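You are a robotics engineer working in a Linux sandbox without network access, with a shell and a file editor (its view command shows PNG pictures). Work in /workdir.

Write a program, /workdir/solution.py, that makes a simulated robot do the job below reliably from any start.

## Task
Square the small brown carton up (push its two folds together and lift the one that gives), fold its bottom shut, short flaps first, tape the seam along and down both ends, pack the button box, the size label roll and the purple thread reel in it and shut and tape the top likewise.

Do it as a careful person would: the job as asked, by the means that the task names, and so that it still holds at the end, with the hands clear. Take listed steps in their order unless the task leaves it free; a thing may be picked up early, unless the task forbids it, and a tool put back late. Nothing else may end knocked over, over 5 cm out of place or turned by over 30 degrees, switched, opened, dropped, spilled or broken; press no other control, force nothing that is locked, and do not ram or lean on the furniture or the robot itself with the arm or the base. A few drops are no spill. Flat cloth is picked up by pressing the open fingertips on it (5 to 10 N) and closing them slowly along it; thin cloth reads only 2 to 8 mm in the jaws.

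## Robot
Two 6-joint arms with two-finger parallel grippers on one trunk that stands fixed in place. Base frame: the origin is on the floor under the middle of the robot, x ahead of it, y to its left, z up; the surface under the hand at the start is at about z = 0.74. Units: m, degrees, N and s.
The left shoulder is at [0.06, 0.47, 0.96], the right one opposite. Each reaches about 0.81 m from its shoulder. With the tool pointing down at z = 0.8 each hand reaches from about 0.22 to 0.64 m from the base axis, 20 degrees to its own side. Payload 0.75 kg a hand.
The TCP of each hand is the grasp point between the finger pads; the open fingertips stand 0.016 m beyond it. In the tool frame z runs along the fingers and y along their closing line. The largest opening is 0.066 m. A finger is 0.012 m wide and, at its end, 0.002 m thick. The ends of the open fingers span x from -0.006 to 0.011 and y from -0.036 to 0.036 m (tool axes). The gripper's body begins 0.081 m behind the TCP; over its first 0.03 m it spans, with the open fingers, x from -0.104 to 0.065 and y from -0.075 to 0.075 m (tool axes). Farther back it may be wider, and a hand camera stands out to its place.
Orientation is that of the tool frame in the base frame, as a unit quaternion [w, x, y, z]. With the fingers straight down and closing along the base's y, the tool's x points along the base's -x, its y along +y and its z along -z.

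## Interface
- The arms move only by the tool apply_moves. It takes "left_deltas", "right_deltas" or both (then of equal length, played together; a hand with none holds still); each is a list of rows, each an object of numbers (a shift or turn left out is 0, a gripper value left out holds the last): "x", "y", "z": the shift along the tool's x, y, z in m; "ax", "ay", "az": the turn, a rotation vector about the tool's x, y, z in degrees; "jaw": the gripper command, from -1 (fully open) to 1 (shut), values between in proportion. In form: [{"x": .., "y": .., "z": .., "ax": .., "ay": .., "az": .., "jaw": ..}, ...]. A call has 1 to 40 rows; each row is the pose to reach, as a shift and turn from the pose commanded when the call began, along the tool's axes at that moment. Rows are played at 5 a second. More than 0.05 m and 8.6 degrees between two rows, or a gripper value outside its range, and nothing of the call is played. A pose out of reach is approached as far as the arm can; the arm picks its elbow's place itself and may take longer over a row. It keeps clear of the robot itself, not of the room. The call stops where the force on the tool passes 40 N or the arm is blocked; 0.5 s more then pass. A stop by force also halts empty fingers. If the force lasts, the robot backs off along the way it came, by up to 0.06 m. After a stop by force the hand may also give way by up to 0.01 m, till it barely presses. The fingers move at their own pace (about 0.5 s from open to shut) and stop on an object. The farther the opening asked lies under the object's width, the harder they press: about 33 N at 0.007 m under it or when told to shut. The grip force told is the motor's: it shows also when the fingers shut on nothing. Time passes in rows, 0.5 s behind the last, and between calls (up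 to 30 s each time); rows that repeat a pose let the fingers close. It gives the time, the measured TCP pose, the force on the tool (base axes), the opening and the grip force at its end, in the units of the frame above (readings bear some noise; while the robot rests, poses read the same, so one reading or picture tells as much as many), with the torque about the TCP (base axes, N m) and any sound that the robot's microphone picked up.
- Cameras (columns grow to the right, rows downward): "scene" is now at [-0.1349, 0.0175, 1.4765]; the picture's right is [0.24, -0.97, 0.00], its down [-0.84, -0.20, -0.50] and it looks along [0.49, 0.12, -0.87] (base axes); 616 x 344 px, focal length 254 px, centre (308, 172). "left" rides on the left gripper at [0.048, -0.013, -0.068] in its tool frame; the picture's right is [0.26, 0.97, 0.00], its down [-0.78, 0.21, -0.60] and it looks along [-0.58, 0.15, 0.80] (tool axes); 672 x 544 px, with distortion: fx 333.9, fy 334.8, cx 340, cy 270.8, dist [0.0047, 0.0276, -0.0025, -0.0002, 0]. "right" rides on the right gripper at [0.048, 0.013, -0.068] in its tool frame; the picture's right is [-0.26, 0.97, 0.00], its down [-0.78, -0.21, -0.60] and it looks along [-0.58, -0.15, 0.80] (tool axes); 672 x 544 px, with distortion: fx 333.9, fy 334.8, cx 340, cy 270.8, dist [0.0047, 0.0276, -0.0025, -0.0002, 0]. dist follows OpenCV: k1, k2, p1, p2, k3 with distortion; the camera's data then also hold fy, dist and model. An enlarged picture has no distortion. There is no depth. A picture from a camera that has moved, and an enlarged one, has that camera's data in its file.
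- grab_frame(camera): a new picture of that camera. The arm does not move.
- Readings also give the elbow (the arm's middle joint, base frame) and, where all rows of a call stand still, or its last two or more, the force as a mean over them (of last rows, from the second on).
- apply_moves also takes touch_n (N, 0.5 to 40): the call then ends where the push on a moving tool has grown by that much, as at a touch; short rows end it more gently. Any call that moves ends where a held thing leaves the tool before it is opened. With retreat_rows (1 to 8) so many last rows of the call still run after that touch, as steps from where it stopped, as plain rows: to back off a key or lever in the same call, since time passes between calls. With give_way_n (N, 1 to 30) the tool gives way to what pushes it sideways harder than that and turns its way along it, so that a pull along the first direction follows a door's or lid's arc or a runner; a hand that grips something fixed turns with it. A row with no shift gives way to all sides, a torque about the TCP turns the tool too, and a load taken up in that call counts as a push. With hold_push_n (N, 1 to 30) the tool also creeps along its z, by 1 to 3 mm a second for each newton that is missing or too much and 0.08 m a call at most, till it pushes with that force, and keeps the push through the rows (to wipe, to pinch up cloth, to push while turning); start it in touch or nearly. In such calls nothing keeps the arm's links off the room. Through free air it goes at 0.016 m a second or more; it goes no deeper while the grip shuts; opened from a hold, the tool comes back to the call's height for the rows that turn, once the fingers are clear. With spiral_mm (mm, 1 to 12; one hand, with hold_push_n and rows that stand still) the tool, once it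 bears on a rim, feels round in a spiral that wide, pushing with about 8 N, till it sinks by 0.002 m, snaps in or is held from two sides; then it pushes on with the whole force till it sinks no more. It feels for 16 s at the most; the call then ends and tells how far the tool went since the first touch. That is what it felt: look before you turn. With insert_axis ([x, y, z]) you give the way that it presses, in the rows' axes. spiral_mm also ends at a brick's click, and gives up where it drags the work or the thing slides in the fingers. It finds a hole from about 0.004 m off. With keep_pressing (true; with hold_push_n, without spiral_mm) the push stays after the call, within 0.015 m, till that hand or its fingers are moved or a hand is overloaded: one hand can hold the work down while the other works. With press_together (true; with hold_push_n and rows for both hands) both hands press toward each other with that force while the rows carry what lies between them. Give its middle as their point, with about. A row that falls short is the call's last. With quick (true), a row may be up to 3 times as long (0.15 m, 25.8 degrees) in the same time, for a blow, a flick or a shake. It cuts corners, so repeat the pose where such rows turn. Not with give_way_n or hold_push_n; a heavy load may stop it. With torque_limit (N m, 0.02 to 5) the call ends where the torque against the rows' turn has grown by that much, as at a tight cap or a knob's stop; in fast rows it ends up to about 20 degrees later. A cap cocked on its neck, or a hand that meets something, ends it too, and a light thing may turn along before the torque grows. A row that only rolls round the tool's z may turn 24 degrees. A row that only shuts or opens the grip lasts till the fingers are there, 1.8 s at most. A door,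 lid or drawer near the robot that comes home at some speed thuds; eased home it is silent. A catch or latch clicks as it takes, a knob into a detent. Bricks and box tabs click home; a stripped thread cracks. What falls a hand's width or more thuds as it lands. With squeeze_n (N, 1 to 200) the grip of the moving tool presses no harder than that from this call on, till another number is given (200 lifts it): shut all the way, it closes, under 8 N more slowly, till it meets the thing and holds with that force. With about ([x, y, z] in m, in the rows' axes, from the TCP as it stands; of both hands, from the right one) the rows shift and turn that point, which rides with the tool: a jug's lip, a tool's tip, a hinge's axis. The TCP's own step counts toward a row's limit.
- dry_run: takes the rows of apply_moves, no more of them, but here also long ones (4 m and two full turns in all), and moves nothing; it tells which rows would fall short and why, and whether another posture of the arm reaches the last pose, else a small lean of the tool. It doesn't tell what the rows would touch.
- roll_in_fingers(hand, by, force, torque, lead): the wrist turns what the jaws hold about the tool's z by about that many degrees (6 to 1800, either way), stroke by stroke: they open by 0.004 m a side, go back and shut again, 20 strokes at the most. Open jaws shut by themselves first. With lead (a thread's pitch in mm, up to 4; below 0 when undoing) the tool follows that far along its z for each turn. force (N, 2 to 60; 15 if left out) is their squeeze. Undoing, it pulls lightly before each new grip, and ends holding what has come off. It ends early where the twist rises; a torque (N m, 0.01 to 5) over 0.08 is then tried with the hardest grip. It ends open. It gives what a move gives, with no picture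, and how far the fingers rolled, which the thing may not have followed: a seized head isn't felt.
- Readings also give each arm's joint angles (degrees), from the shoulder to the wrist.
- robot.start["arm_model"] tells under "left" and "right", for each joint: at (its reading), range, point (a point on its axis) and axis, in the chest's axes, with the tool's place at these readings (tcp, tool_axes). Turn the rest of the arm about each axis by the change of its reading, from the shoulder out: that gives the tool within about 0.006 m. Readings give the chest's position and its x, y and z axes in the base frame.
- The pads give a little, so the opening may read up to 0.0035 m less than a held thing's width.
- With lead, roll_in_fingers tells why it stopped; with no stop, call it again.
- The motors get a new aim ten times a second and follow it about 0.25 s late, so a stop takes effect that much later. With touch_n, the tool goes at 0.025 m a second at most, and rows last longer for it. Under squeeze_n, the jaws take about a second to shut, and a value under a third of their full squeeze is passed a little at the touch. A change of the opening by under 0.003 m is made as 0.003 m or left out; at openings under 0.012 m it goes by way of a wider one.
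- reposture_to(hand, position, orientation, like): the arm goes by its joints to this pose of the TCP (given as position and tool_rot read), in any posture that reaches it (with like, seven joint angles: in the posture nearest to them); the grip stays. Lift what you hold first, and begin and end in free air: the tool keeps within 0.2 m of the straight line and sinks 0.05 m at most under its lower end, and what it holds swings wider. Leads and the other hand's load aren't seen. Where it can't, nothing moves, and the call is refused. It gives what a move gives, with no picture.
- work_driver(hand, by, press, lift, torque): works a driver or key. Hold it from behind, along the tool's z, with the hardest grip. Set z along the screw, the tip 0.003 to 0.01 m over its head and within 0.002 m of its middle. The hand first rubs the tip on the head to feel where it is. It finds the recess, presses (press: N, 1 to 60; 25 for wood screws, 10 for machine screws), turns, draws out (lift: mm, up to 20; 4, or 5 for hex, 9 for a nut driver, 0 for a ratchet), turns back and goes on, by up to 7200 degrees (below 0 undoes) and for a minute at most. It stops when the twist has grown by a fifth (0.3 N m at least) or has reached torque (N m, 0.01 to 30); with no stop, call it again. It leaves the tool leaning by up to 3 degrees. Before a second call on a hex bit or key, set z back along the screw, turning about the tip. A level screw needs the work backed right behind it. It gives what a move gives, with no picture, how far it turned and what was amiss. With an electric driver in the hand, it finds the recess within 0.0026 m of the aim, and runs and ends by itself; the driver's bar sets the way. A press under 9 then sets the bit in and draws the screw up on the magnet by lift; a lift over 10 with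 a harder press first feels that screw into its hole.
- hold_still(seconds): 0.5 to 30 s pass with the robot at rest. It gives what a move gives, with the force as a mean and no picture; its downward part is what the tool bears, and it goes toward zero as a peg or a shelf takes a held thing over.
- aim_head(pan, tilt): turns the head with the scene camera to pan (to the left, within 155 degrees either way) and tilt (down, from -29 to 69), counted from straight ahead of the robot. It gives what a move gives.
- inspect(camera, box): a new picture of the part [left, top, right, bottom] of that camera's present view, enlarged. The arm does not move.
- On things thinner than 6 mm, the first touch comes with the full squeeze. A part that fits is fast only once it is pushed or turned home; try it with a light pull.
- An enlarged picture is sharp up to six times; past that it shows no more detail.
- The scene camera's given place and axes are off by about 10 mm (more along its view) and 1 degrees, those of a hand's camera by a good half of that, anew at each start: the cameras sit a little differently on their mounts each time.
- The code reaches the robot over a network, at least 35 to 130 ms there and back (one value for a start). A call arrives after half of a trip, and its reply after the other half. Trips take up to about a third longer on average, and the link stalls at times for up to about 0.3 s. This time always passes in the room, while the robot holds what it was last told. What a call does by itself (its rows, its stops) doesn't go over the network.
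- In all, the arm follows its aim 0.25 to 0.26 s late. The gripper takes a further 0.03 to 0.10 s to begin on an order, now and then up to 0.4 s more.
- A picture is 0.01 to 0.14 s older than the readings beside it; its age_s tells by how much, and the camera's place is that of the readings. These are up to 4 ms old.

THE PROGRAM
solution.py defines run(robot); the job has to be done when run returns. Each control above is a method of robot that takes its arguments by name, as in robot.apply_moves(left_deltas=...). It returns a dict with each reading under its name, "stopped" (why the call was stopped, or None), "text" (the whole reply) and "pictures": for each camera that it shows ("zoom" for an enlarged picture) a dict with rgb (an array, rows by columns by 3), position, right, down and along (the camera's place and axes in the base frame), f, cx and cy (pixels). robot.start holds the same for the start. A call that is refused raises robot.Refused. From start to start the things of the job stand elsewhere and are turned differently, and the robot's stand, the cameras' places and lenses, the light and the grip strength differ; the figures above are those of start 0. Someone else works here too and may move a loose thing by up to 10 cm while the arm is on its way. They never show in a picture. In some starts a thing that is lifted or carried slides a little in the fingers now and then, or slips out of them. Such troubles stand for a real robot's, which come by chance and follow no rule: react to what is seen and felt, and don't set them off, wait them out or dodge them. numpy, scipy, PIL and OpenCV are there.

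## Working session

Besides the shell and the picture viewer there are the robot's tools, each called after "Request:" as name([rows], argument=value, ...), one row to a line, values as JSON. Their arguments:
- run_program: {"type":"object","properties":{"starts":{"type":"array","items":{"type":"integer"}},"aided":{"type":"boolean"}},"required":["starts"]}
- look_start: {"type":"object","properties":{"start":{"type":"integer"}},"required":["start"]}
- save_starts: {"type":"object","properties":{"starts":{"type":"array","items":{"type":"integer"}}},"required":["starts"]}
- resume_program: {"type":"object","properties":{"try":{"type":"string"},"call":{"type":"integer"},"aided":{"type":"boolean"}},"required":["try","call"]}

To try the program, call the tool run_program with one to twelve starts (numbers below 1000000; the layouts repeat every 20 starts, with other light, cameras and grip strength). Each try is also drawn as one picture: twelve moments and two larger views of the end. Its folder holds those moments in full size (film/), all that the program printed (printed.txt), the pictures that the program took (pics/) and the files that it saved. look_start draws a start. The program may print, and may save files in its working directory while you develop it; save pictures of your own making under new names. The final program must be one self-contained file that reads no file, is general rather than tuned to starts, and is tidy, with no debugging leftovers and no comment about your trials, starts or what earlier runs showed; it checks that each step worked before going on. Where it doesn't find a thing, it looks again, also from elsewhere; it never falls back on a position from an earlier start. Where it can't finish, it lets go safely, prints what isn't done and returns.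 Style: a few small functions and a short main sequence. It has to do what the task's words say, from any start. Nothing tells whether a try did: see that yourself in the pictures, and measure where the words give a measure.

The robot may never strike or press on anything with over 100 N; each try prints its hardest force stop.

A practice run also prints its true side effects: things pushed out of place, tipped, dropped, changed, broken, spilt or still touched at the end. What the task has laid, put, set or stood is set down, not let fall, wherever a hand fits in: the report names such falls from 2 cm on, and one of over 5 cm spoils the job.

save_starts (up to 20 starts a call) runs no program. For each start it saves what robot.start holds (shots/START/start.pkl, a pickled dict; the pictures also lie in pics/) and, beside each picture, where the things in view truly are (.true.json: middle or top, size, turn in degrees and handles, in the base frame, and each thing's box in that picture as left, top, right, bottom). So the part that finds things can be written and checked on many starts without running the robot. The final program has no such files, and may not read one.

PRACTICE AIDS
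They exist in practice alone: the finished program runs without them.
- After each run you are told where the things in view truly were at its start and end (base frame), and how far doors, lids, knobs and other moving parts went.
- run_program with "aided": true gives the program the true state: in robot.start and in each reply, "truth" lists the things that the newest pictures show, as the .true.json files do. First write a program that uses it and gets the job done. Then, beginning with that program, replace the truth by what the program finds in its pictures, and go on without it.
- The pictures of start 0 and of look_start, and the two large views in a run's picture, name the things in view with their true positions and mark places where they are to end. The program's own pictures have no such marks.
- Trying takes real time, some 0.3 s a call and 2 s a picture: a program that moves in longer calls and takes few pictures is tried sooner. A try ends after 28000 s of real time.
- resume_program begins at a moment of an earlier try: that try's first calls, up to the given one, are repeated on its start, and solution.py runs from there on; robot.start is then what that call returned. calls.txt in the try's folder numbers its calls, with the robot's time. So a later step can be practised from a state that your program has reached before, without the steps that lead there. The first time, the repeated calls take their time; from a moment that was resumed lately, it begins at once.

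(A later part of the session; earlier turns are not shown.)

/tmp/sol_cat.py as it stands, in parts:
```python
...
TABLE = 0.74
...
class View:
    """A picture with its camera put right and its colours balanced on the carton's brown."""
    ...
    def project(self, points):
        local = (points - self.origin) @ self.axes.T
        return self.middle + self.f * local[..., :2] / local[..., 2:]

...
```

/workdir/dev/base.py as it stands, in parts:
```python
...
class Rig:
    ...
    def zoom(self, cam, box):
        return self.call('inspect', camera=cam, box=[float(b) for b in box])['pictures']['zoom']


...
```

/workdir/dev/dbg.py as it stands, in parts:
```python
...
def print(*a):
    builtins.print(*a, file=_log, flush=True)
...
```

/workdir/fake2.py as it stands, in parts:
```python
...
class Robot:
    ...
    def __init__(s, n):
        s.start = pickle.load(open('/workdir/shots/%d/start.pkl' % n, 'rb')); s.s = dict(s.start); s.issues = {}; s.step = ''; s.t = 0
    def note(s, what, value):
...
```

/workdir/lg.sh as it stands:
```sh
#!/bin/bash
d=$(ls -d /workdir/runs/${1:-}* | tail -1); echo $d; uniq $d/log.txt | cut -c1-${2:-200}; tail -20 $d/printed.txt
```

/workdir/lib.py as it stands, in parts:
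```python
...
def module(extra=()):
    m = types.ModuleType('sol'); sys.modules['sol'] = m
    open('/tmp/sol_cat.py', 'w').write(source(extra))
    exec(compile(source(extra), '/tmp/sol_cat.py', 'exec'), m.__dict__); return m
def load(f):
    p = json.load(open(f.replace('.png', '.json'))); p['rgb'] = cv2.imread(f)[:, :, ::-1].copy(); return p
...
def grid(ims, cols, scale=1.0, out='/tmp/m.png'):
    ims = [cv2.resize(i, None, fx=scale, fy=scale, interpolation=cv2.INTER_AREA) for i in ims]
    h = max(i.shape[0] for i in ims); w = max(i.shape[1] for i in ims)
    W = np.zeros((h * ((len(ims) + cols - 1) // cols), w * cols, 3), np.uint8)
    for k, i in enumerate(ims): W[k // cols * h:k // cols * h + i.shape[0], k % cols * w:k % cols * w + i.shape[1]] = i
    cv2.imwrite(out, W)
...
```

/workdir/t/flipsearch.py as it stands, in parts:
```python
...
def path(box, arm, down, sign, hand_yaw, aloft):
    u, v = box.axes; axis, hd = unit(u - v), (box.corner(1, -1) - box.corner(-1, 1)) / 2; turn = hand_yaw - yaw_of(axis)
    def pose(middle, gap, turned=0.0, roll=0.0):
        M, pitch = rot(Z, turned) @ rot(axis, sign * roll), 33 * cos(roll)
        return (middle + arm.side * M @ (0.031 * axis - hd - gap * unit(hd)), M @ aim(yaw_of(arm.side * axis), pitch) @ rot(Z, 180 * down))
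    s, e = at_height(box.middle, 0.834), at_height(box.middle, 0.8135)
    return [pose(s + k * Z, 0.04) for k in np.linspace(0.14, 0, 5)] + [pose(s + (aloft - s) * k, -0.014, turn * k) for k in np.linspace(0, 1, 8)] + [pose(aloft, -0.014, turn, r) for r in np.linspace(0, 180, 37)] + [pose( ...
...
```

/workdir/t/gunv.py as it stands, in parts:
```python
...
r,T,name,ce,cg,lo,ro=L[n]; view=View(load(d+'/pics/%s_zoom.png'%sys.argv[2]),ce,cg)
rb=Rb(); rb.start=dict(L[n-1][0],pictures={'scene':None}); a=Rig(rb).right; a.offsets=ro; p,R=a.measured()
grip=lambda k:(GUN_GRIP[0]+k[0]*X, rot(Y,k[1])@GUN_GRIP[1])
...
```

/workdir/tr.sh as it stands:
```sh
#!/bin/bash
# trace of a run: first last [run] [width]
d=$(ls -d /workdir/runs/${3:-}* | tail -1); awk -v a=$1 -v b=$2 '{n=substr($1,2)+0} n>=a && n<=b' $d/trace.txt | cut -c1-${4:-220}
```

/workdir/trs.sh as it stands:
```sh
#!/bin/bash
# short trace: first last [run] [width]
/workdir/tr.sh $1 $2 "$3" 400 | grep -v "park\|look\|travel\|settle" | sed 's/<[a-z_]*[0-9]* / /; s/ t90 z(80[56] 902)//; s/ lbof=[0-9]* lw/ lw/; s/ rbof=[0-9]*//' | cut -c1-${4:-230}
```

```bash
cd /workdir && ./lg.sh | cut -c1-200; ./trs.sh 250 330 071 260
```

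```text
/workdir/runs/071_start6
== 9 weak_take_gun #229 t=603
    the tape gun (441 -488) 10 err (3 1)
    grip [  0.009 -15.094] 0.9857957853067878
     true (371 -186 854) yaw -32.0 tilt 90 z [0.806, 0.902];babof=53.1 batf=1.5 baw=92.3 fbof=46.3 ftf=1.0 lbof=88.7 lw=87.7 rbof=88.4 rtf=-1.1 rw=87.7
== 10 tape_seam #244 t=645
    box #245 (408 -130) yaw -31.6 angle 85.1 flaps [44. 54.] err (-1 1) 0.4 true angle 87.7
  #256 heard rip, rip
  #257 heard rip, rip
  #258 heard rip
     true (371 -186 854) yaw -32.0 tilt 90 z [0.806, 0.902];babof=90.4 batf=1.7 baw=92.3 fbof=89.2 ftf=0.7 lbof=90.2 lw=87.7 rbof=90.0 rtf=-1.1 rw=87.7
  #262 heard rip
     true (371 -186 854) yaw -32.0 tilt 90 z [0.806, 0.902];babof=90.4 batf=1.6 baw=92.3 fbof=89.2 ftf=0.7 lbof=90.1 lw=87.7 rbof=90.0 rtf=-1.0 rw=87.7
  #272 heard rip, rip
     true (371 -186 854) yaw -32.0 tilt 90 z [0.806, 0.902];babof=90.4 batf=1.6 baw=92.3 fbof=89.2 ftf=0.7 lbof=90.2 lw=87.7 rbof=90.0 rtf=-1.0 rw=87.7
  #276 heard rip
     true (371 -187 854) yaw -32.0 tilt 90 z [0.806, 0.902];babof=90.4 batf=1.6 baw=92.3 fbof=89.2 ftf=0.7 lbof=90.2 lw=87.7 rbof=90.0 rtf=-1.0 rw=87.7
  #278 heard rip
     true (372 -188 854) yaw -31.0 tilt 90 z [0.806, 0.902];babof=90.4 batf=1.5 baw=92.3 fbof=89.2 ftf=0.7 lbof=90.2 lw=87.7 rbof=90.0 rtf=-1.0 rw=87.7
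     true (372 -189 854) yaw -31.0 tilt 90 z [0.806, 0.902];babof=90.4 batf=0.6 baw=92.3 fbof=89.1 ftf=1.5 lbof=90.2 lw=87.7 rbof=90.0 rtf=-1.0 rw=87.7
  #292 heard snap
     true (373 -189 854) yaw -31.0 tilt 90 z [0.806, 0.902];babof=90.3 batf=0.6 baw=92.3 fbof=89.1 ftf=1.5 lbof=89.9 lw=87.7 rbof=89.9 rtf=-1.0 rw=87.7
== 11 put_gun_back #292 t=749
     true (373 -189 854) yaw -31.0 tilt 90 z [0.806, 0.902];babof=90.3 batf=0.6 baw=92.3 fbof=89.1 ftf=1.5 lbof=89.9 lw=87.7 rbof=89.9 rtf=-1.0 rw=87.7
== 12 look #306 t=792
     true (373 -189 854) yaw -31.0 tilt 90 z [0.806, 0.902];babof=90.3 batf=0.6 baw=92.3 fbof=89.1 ftf=1.5 lbof=89.9 lw=87.7 rbof=89.9 rtf=-1.0 rw=87.7
== 13 turn_over #307 t=792
    box #308 (409 -133) yaw -30.6 angle 84.2 flaps [90 90] err (-1 0) 0.4 true angle 87.7
     true (461 -178 792) yaw -133.0 tilt 91 z [0.744, 0.84];babof=90.1 batf=-1.3 baw=92.5 fbof=89.1 ftf=1.4 lbof=89.7 lw=87.5 rbof=89.7 rtf=-1.0 rw=87.7
== 14 look #322 t=839
     true (461 -178 792) yaw -133.0 tilt 91 z [0.744, 0.84];babof=90.1 batf=-1.3 baw=92.5 fbof=89.1 ftf=1.4 lbof=89.7 lw=87.5 rbof=89.7 rtf=-1.0 rw=87.5
== end #323 t=839
#250 t659 hold_down1161 |L (368 -112 910) e(3 -9 30) F(2 -3 16) w66 || (371 -186 854) y-32 babof=90 fbof=88 lw=88
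#251 t663 roll1172 |R (576 -214 1096) e(1 -2 -19) F(-17 -5 -13) w22 ROLLER est(134 -6 33) true(128 -10 34)
#252 t665 roll1172 |R (568 -211 981) e(-2 -3 -24) F(16 4 -3) w22 ROLLER est(123 -10 -81) true(118 -13 -79)
#256 t673 roll1172 |R (552 -188 1053) e(17 -11 -3) F(-9 -8 -11) w22 ROLLER est(103 3 -11) true(112 -1 -13) HEARD rip, rip
#257 t680 roll1172 |R (485 -148 1078) e(9 3 11) F(11 5 4) w22 ROLLER est(22 5 14) true(14 -2 16) || (371 -186 854) y-32 babof=90 fbof=89 lw=88 HEARD rip, rip
#258 t682 roll1172 |R (467 -137 1078) e(10 1 11) F(11 4 6) w22 ROLLER est(2 5 14) true(-5 -4 15) HEARD rip
#260 t684 let_up1165 |L (363 -104 924) e(-2 -1 -8) F(0 -1 -6) w66
#261 t686 let_up1166 |L (414 -26 968) e(2 1 -4) F(0 0 -6) w66
#262 t690 roll1172 |R (410 -100 1088) e(9 4 13) F(7 7 4) w22 ROLLER est(-16 7 16) true(-22 -4 16) HEARD rip
#264 t694 hold_down1158 |L (486 -93 912) e(-3 -1 -15) F(2 -1 3) w0
#269 t700 hold_down1160 |L (456 -147 930) e(1 1 3) F(-12 13 2) w0
#270 t703 hold_down1161 |L (456 -152 909) e(1 -4 29) F(9 -8 11) w0
#272 t708 roll1172 |R (339 -60 1082) e(5 3 8) F(3 2 -1) w22 ROLLER est(-113 1 12) true(-120 -8 10) HEARD rip, rip
#273 t714 roll1172 |R (251 -5 1052) e(5 4 1) F(0 -11 -7) w22 ROLLER est(-116 0 3) true(-118 -14 -2)
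#274 t717 roll1172 |R (219 15 1033) e(6 4 2) F(1 -9 -4) w22 ROLLER est(-119 2 9) true(-119 -13 4)
#276 t721 roll1172 |R (234 3 1007) e(-11 12 2) F(-4 14 -3) w23 ROLLER est(-101 4 -18) true(-111 -10 -34) || (371 -187 854) y-32 babof=90 fbof=89 lw=88 HEARD rip
#278 t724 roll1172 |R (234 3 965) e(-11 11 4) F(-6 3 2) w23 ROLLER est(-102 7 -61) true(-112 -8 -77) || (372 -188 854) y-31 babof=90 fbof=89 lw=88 HEARD rip
#280 t726 roll1172 |R (249 -4 980) e(0 7 1) F(-2 2 -9) w23 ROLLER est(-105 6 -61) true(-118 -10 -75) || (372 -189 854) y-31 babof=90 fbof=89 lw=88
#281 t728 roll1172 |R (258 -10 991) e(-5 9 3) F(-3 12 -4) w23 ROLLER est(-110 6 -59) true(-124 -8 -72)
#282 t729 roll1172 |R (268 -16 1001) e(-8 11 5) F(-3 13 -3) w23 ROLLER est(-116 7 -58) true(-133 -5 -68)
#283 t731 roll1172 |R (278 -22 1009) e(-12 14 7) F(-5 10 -1) w23 ROLLER est(-121 8 -56) true(-137 -3 -64)
#284 t732 roll1172 |R (291 -29 1018) e(-14 16 11) F(-5 9 0) w23 ROLLER est(-125 10 -51) true(-143 -2 -58)
#285 t734 roll1172 |R (303 -36 1024) e(-17 18 15) F(-7 6 0) w23 ROLLER est(-129 11 -48) true(-151 -2 -51)
#287 t736 roll1172 |R (288 -28 1013) e(4 4 4) F(-3 -10 -5) w23 ROLLER est(-142 3 -57) true(-160 -2 -62)
#288 t739 let_up1165 |L (454 -147 928) e(-1 1 -4) F(5 -5 -4) w0
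#289 t740 let_up1166 |L (505 -69 970) e(3 2 -2) F(1 -1 -5) w0
#292 t749 roll1172 |R (267 -12 1128) e(5 6 1) F(-2 -12 -10) w23 ROLLER est(-143 4 62) true(-162 -3 54) || (373 -189 854) y-31 babof=90 fbof=89 lw=88 HEARD snap
#293 t753 put_gun_b1144 |R (426 -465 1129) e(5 4 4) F(-6 3 -8) w23 ROLLER est(224 -255 62) true(207 -256 59)
#300 t774 put_gun_b1147 |R (502 -478 756) e(3 0 6) F(-6 -1 3) w22
#301 t776 grip234 |R (505 -478 758) e(6 0 7) F(-2 -1 2) w66
#302 t778 put_gun_b1150 |R (503 -478 833) e(4 1 7) F(6 0 -4) w66
#311 t804 go1242 |L (356 -17 828) e(-2 3 -8) F(1 -1 3) w66 |R (456 -246 831) e(-4 0 -5) F(1 1 3) w66
#315 t810 go1242 |L (377 -65 835) e(-2 5 -1) F(-15 26 13) w66 |R (464 -232 835) e(25 -37 -1) F(15 -14 -3) w66 || (387 -206 854) y-29 babof=90 fbof=89 lw=88
#316 t813 go1242 |L (407 -43 939) e(6 9 -11) F(-15 20 -1) w66 |R (464 -224 948) e(25 -36 -2) F(14 -12 -1) w66 || (393 -184 965) y-39 t92 z(914 1017) babof=90 fbof=89 lw=88
#317 t820 go1242 |L (441 -37 924) e(25 18 -12) F(-9 19 1) w66 |R (442 -206 969) e(18 -21 5) F(-7 -12 6) w66 || (424 -172 903) y-91 t49 z(829 977) babof=90 fbof=89 lw=88
#318 t825 go1242 |L (457 -30 940) e(28 21 -10) F(14 0 -3) w66 |R (421 -206 947) e(10 -17 -3) F(8 -8 -2) w66 || (488 -168 928) y-137 t92 z(875 982) babof=90 fbof=89 lw=88
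#319 t831 go1242 |L (445 -44 811) e(27 19 6) F(-5 18 12) w66 |R (408 -219 806) e(8 -17 1) F(-8 -15 11) w66 || (473 -180 790) y-138 t89 z(742 838) babof=90 fbof=89 lw=88
#320 t834 go1242 |L (418 -6 808) e(-4 -2 -1) F(7 -8 -6) w66 |R (396 -260 812) e(0 1 2) F(8 1 -6) w66 || (461 -178 792) y-133 t91 z(744 840) babof=90 fbof=89 lw=88
#324 t841 wait278
```

View /workdir/runs/071_start6/film.png

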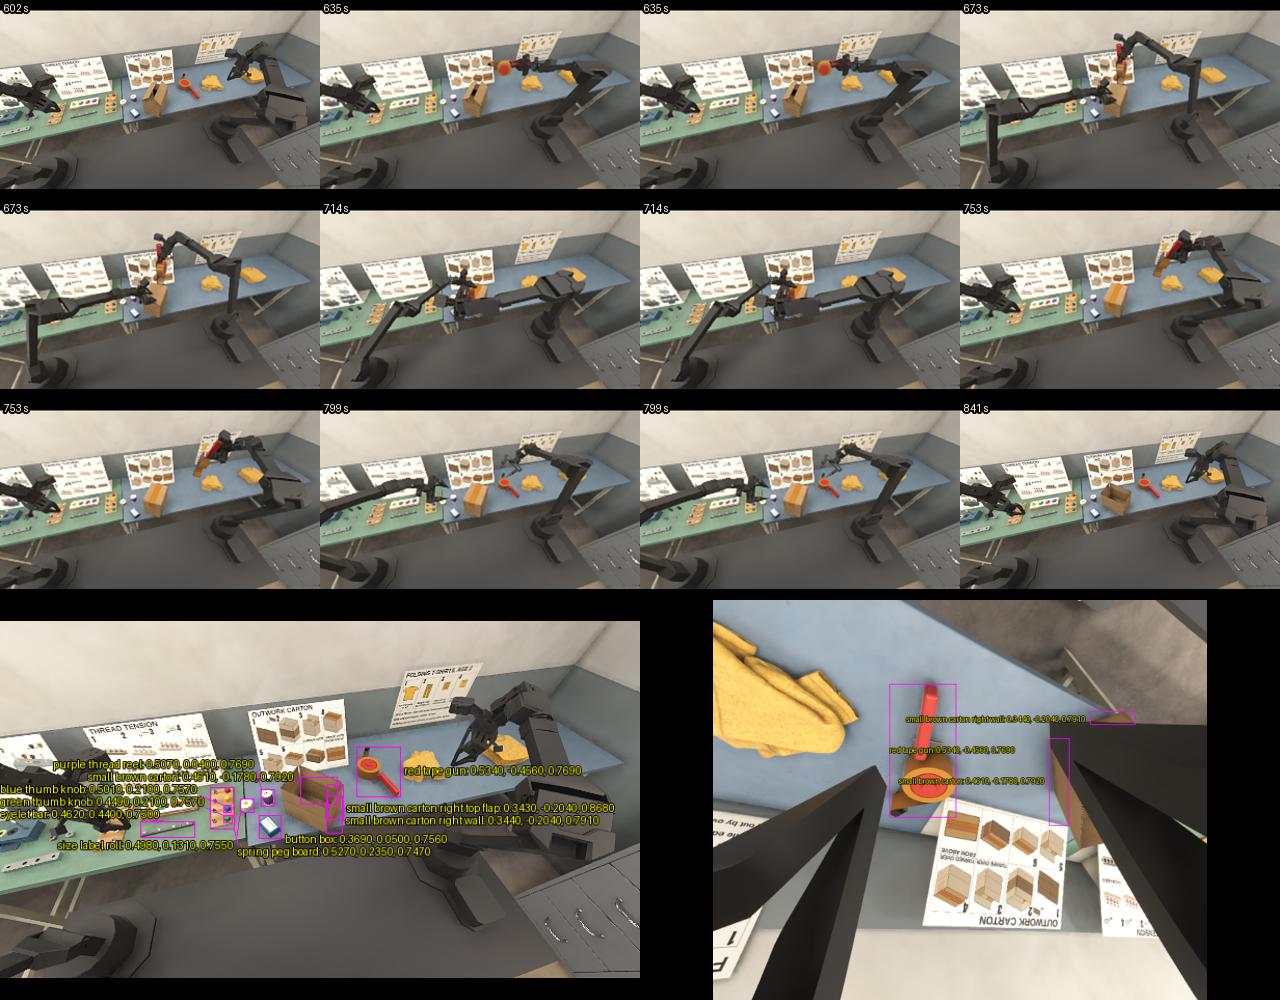

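```bash
cd /workdir && python3 - <<'E'
import sys; sys.path.insert(0,'/workdir'); from lib import *
fs=sorted(glob.glob('runs/071_start6/pics/*zoom.png')); print([f[-12:-9] for f in fs])
ims=[cv2.imread(f) for f in fs]
grid([ims[-5],ims[-4],ims[-3],ims[-1]],2,1.1)
E
```

```text
['275', '277', '291', '292', '307', '319', '324', '326', '328', '335', '357', '358', '374']
```

View /tmp/m.png

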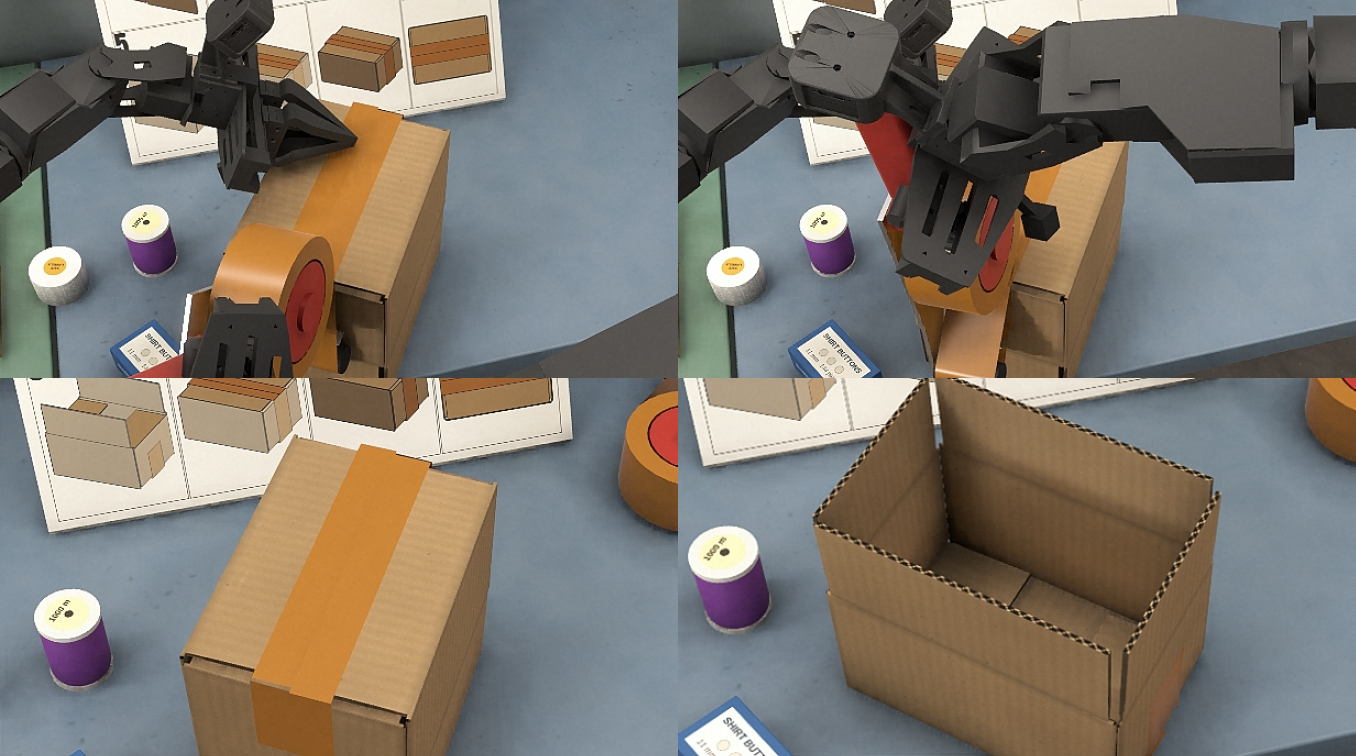

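```bash
cd /workdir
cat > t/tops.py <<'E'
import sys; sys.path.insert(0,'/workdir'); from lib import *
S=module(); globals().update({k:v for k,v in vars(S).items() if not k.startswith('__')})
ims=[]
for n in range(20):
    st=pickle.load(open('/workdir/shots/%d/start.pkl'%n,'rb')); v=View(st['pictures']['scene'],np.zeros(6),np.ones(3))
    xs=np.arange(.78,.2,-.002); ys=np.arange(.4,-.2,-.002)
    P=np.stack([*np.meshgrid(xs,ys,indexing='ij'),np.full((len(xs),len(ys)),TABLE)],-1); px=v.project(P).astype(np.float32)
    im=cv2.remap(np.ascontiguousarray(np.asarray(v.picture['rgb'])[:,:,::-1]),px[...,0],px[...,1],cv2.INTER_CUBIC)
    q=lambda x,y:(int((.4-y)/.002),int((.78-x)/.002))
    cv2.circle(im,q(.06,-.47),int(.65/.002),(0,0,255),1); cv2.circle(im,q(.39,-.13),int(.19/.002),(0,255,0),1)
    cv2.putText(im,str(n),(5,20),0,.7,(0,0,255),2); ims.append(im)
grid(ims,5,1.0)
E
python3 t/tops.py
```

```text
(no output)
```

View /tmp/m.png

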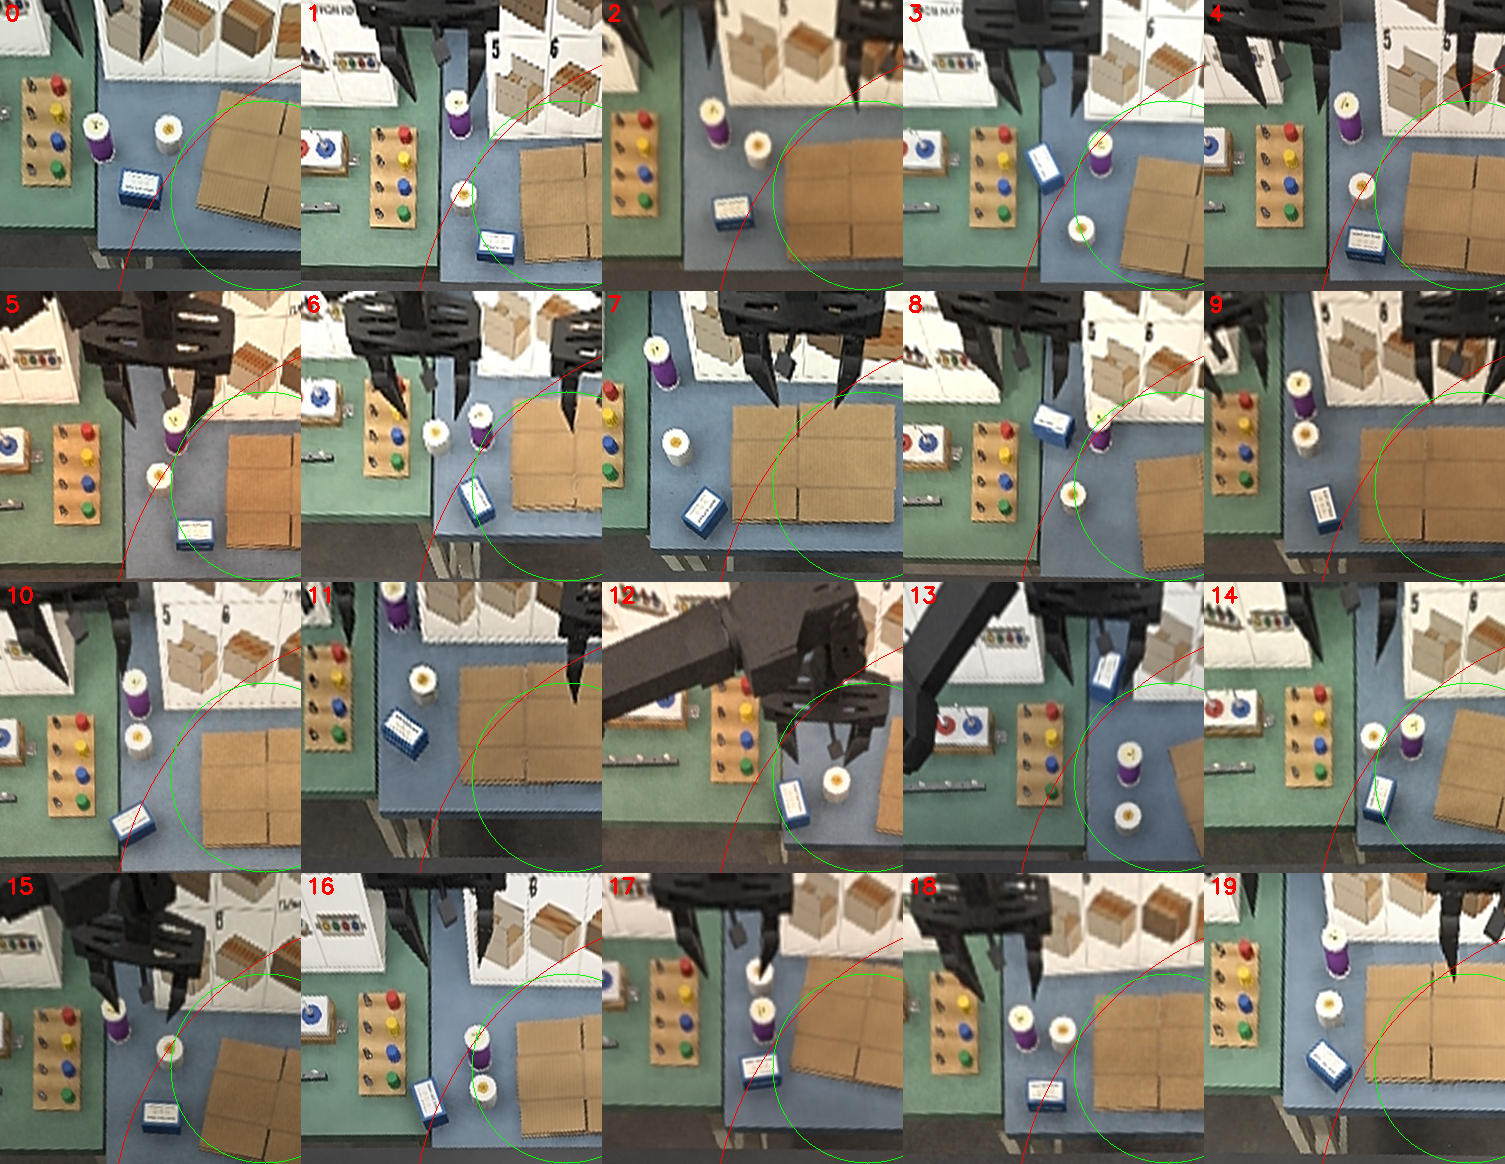

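```bash
cd /workdir && cat fake2.py; cat t/par.py | head -20; ls t
```

```text
"""kinematic stand-in over all layouts: python3 fake2.py [dev/x.py] [layouts]; vision is replaced by what the program expects"""
import sys, os; sys.path.insert(0, '/workdir'); from lib import *
os.makedirs('/tmp/fake', exist_ok=True); extra = [os.path.abspath(sys.argv[1])]; os.chdir('/tmp/fake')
S = module(['/workdir/dev/zdbg.py'] + extra); globals().update({k: v for k, v in vars(S).items() if not k.startswith('__')})
LAY = '''434,-113,-102|364,104|465,52|444,179|399;378,-118,-87|283,24|378,90|532,101|349;354,-58,-89|325,137|445,86|485,166|349;347,-129,-100|437,130|311,56|454,20|349;355,-106,-96|285,63|390,70|518,94|349;392,-161,-92|299,-1|407,67|492,35|349;477,-115,-90|369,50|498,131|507,40|449;427,35,-90|323,178|447,230|593,256|399;353,-155,-84|515,116|369,71|497,21|349;392,-7,-91|338,154|476,189|550,195|399;377,-115,-90|303,113|464,99|543,99|349;477,-15,-90|450,182|542,146|683,195|449;387,-248,-98|328,20|367,-63|520,-57|399;361,-241,-73|572,3|294,-40|391,-43|349;404,-177,-103|343,44|458,54|453,-20|399;343,-106,-102|306,78|432,63|486,164|349;361,-126,-87|302,139|324,35|397,42|349;471,-98,-100|361,68|539,69|444,61|399;418,-84,-91|326,103|444,68|444,143|399;477,-15,-90|383,146|491,146|589,133|449'''.split(';')
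def truth_of(n):
    T = {}
    for f in glob.glob('/workdir/shots/%d/pics/*.true.json' % n): T.update({t['name']: t for t in json.load(open(f))['things']})
    return T
FIRST = [i for i, l in enumerate(source().split('\n')) if '-- squaring up' in l][0]
class Robot:
    class Refused(Exception): pass
    def __init__(s, n):
        s.start = pickle.load(open('/workdir/shots/%d/start.pkl' % n, 'rb')); s.s = dict(s.start); s.issues = {}; s.step = ''; s.t = 0
    def note(s, what, value):
        f = sys._getframe()
        names = []
        while f and (f.f_code.co_filename != '/tmp/sol_cat.py' or f.f_lineno < FIRST or f.f_code.co_name in ('_logged', '_traced', 'go', 'roll', 'push')):
            names.append(f.f_code.co_name); f = f.f_back
        k = (s.step, what + ('@%s%d' % ('P' if 'park' in names else 'T' if 'travel' in names else '', f.f_lineno) if f else '')); s.issues[k] = min(s.issues.get(k, 1e9), value)
    def reply(s): return dict(s.s, text='', stopped=None, clock=s.t, pictures={k: s.start['pictures']['scene'] for k in ('scene', 'zoom')})
    def put(s, a, p, R, jaw=None, like=None):
        h = a.name; tip = p + 0.016 * R[:, 2]; q0 = np.delete(like if like is not None else s.s[h + '_joint angles'], 2); q = a.inverse(tip, R, q0)
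        x, y, z, w = Rotation.from_matrix(R).as_quat()
        s.s[h + '_position'], s.s[h + '_tool_rot'], s.s[h + '_joint angles'] = list(p), [w, x, y, z], list(np.insert(q, 2, 0)); s.cmd[h] = p, R
        if jaw is not None: s.s[h + '_width'] = max(0.033 * (1 - jaw), s.held)
        m = np.minimum(q - [-180, -106, 0, -180, -107, -180], [180, 72, 180, 180, 128, 180] - q); H = h[0].upper()
        if m.min() < 3: s.note(H + ' q%d' % (m.argmin() + 1), m.min())
        if abs(q[4]) < 8: s.note(H + ' q5~0', abs(q[4]))
        if like is None and np.abs(q - q0).max() > 25: s.note(H + ' jump', -np.abs(q - q0).max())
        r = 1000 * (0.602 - norm(a.p - a.HAND * a.R[:, 2] - a.shoulder))
        if r < 0: s.note(H + ' reach', r)
        P = tip + a.hull @ R.T; d = 1000 * np.maximum(P[:, 0] - 0.173, P[:, 2] - 0.843).min()
        if d < 3: s.note(H + ' deck', d)
        d = 1000 * ((s.rig.back - P[:, 0]) * 0.866 + (P[:, 2] - 0.74) * 0.5)[(P[:, 2] < 0.98) & (P[:, 1] > s.leaf[0])].min(initial=1)
        if d < 8: s.note(H + ' leaflet', d)
        L = np.vstack([a.hull[:20], (a.hull[4:12][:, None] + a.hull[None, 4:12]).reshape(-1, 3) / 2, cuboid((-.02, .02), (-.014 - a.jaw / 2, .014 + a.jaw / 2), (-0.04,))]); P = tip + L @ R.T
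        if P[4:, 2].min() < 0.745: s.note(H + ' table', 1000 * (P[4:, 2].min() - 0.74))
        g = s.rig.gun; b = s.rig.carton
        if isinstance(b, Box) and s.travelling:
            Q = (np.vstack([P, tip + a.hull[20:] @ R.T]) - b.point(0)) @ rot(Z, b.yaw); top = FLAP * max(cos(min(b.long_flaps)), cos(min(b.short_flaps)))
            d = 1000 * np.max([np.abs(Q[:, 0]) - 0.097, np.abs(Q[:, 1]) - 0.068, Q[:, 2] - top], 0).min()
            if d < 12 and b.angle > 60: s.note(H + ' BOX', d)
        for nm, c, rad, top in [(t.name[4:], t.middle, 0.042 if 'box' in t.name else 0.025, t.height) for t in s.rig.goods] + ([('gun', g.point(0.128, 0.028), 0.051, 0.058)] + [('gun', g.point(k), 0.012, 0.047) for k in np.linspace(-0.05, 0.06, 8)]) * ('gun' not in s.step):
            d = 1000 * np.maximum(np.hypot(*(P - c)[:, :2].T) - rad, P[:, 2] - 0.74 - top).min()
            if d < 6 and 'pack' not in s.step: s.note(H + ' ' + nm, d)
    def apply_moves(s, **kw):
        for a in (s.rig.left, s.rig.right):
            p0, R0 = s.cmd[a.name]; rows = kw.get(a.name + '_deltas', [])
            for r in rows:
                p, R = p0 + R0 @ [r[k] for k in 'xyz'], R0 @ Rotation.from_rotvec(np.radians([r['a' + k] for k in 'xyz'])).as_matrix()
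                if norm(p - s.cmd[a.name][0]) > 0.05 or norm(turn_between(R, s.cmd[a.name][1])) > 8.6: s.note('ROW too long', 0)
                s.put(a, p, R, r['jaw'])
            if rows: dt = 0.5 + 0.2 * len(rows)
        s.t += dt; return s.reply()
    def hold_still(s, seconds): s.t += seconds; return s.reply()
    def reposture_to(s, hand, position, orientation, like): s.put(getattr(s.rig, hand), np.array(position), Rotation.from_quat(np.roll(orientation, -1)).as_matrix(), like=like); return s.reply()
    def __getattr__(s, k): return lambda **kw: s.reply()
_tr = Rig.travel
def travel(self, *a, **k):
    self.robot.travelling = True; _tr(self, *a, **k); self.robot.travelling = False
Rig.travel = travel; Robot.travelling = False
Arm.FRICTION = Arm.FRICTION * 0; Arm.DROOP = Arm.DROOP * 0
n_seen = [0]
def _feel(self, depth=0):
    self.shift(-0.0145 * Z); return self.p[2]
Arm.feel = _feel
def fake_flat(rig):
    f = rig.carton; n_seen[0] += 1
    if n_seen[0] > 1: rig.carton = flat_place(rig, f)
    return rig.carton
S.snap = lambda *a, **k: None; S.see_grip = lambda rig: (rig.right.move(*gun_pose(rig.carton, GUN_GRIP, 0.12, 0.87 - rig.carton.rim, 85, across=-0.17)), (GUN_GRIP[0], rot(Y, -float(os.environ.get('TURN', 12))) @ GUN_GRIP[1]))[1]; S.see_lifted = lambda rig, flat: replace(flat, opening=42, tilt=0)
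S.see_flat = fake_flat; S.see_box = lambda rig, **k: rig.carton; S.locate = lambda *a, **k: None; S.fit_flat = lambda view, guess, **k: replace(guess, opening=42, tilt=0)
_v = {}
Rig.look = lambda self, *a: _v.setdefault(0, None) or _v.__setitem__(0, View(self.scene, self.camera_error, self.colour_gain)) or _v[0]
if hasattr(S, 'fake_patch'): S.fake_patch(S)
ALL = {}
for n in [int(k) for k in sys.argv[2].split(',')] if len(sys.argv) > 2 else range(20):
    r = Robot(n); rig = r.rig = S.G[0] = Rig(r); rig.n = 0; r.cmd = {a.name: a.sent for a in (rig.left, rig.right)}; n_seen[0] = 0
    f = [np.array(eval(x + ',')) / 1000 for x in LAY[n].split('|')]; T = truth_of(n)
    rig.carton = Flat(at_height(f[0], TABLE) - 0.095 * heading(1000 * f[0][2]), 1000 * f[0][2]); rig.back = max(f[4][0] + 0.17, rig.carton.fold[0] + 0.112); pass
    rig.goods = [button_box(), reel(), label_roll()]; rig.gun = tape_gun(); g = T.get('red tape gun', {'handles': [[f[4][0] - 0.005, f[0][1] - 0.335]], 'yaw': (n * 7) % 25 - 8})
    for t, p, nm in zip(rig.goods, (f[1], f[3], f[2]), ('button box', 'purple thread reel', 'size label roll')): t.middle, t.yaw = at_height(p, TABLE), T.get(nm, {}).get('yaw', 0)
    rig.gun.middle, rig.gun.yaw = at_height(g['handles'][0], TABLE), g['yaw']
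    r.leaf = [rig.gun.middle[1] + 0.14]; r.step = 'park'; r.held = 0; rig.park(rig.left, rig.right)
    for k, step in enumerate(S.TEST):
        if step.__name__ in ('survey', 'calibrate', 'find_everything'): continue
        r.step = '%d%s' % (k, step.__name__); r.held = 0.02 if 'gun' in r.step or 'tape' in r.step else 0.045 if 'pack' in r.step else 0.005
        try: step(rig)
        except Failed as e: r.note('FAILED ' + str(e), 0)
    for (st, w), v in r.issues.items(): ALL.setdefault((st, w.split('@')[0]), []).append((v, n, w.split('@')[-1]))
print('t=%d' % r.t)
for (st, w), L in sorted(ALL.items(), key=lambda x: int(''.join(c for c in x[0][0] if c.isdigit()) or 0)):
    if w.endswith('reach'): L = [x for x in L if x[2][0] != 'P']
    if L: print('%-20s %-14s %4.0f lay %d @%s | lays %s lines %s' % (st, w, *min(L), ','.join(map(str, sorted({x[1] for x in L}))), ','.join(sorted({x[2] for x in L}))))
"""roller axis against the far wall: python3 t/par.py RUN first last"""
import sys; sys.path.insert(0,'/workdir'); from lib import *
S=module(); globals().update({k:v for k,v in vars(S).items() if not k.startswith('__')})
d=sorted(glob.glob('/workdir/runs/%s*'%sys.argv[1]))[-1]; L=reads(d)
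class Rb: pass
for n,(r,T,name,ce,cg,lo,ro) in L.items():
    if not int(sys.argv[2])<=n<=int(sys.argv[3]) or 'right_position' not in r: continue
    g=[t for t in (r.get('truth') or []) if t['name']=='red tape gun']
    if not g: continue
    g=g[0]; rb=Rb(); rb.start=dict(r,pictures={'scene':None}); rig=Rig(rb); a=rig.right; a.offsets=ro; a.adopt()
    yaw=wrap(T['c']['yaw']+33,180)-33; Gm=a.R@GUN_GRIP[1].T; h=np.array(g['handles'][0]); e=unit(np.array(g['centre'])-h); b=Gm[:,1]; A=unit(e-b*(e@b)); w=np.cross(A,b); B=rot(Z,yaw)
    print(n,'w in box axes: yaw %.1f rise %.1f'%(wrap(yaw_of(w@B)+90),np.degrees(np.arcsin(w[2]))),'b yaw %.1f'%yaw_of(b@B),'tilt',g['tilt'],'yaw',g['yaw'],'wall',T['c left wall']['now'],'box yaw',yaw,r.get('heard') or '', 'T',r['right_ft_torque'])
print(g, ro)
box.py
boxt.py
cal048.py
find048.py
flipsearch.py
gun.py
gunfit.py
gunq.py
gunv.py
lf.py
nearq.py
ob.py
par.py
stiff.py
tapeq.py
tops.py
wedge.py
```

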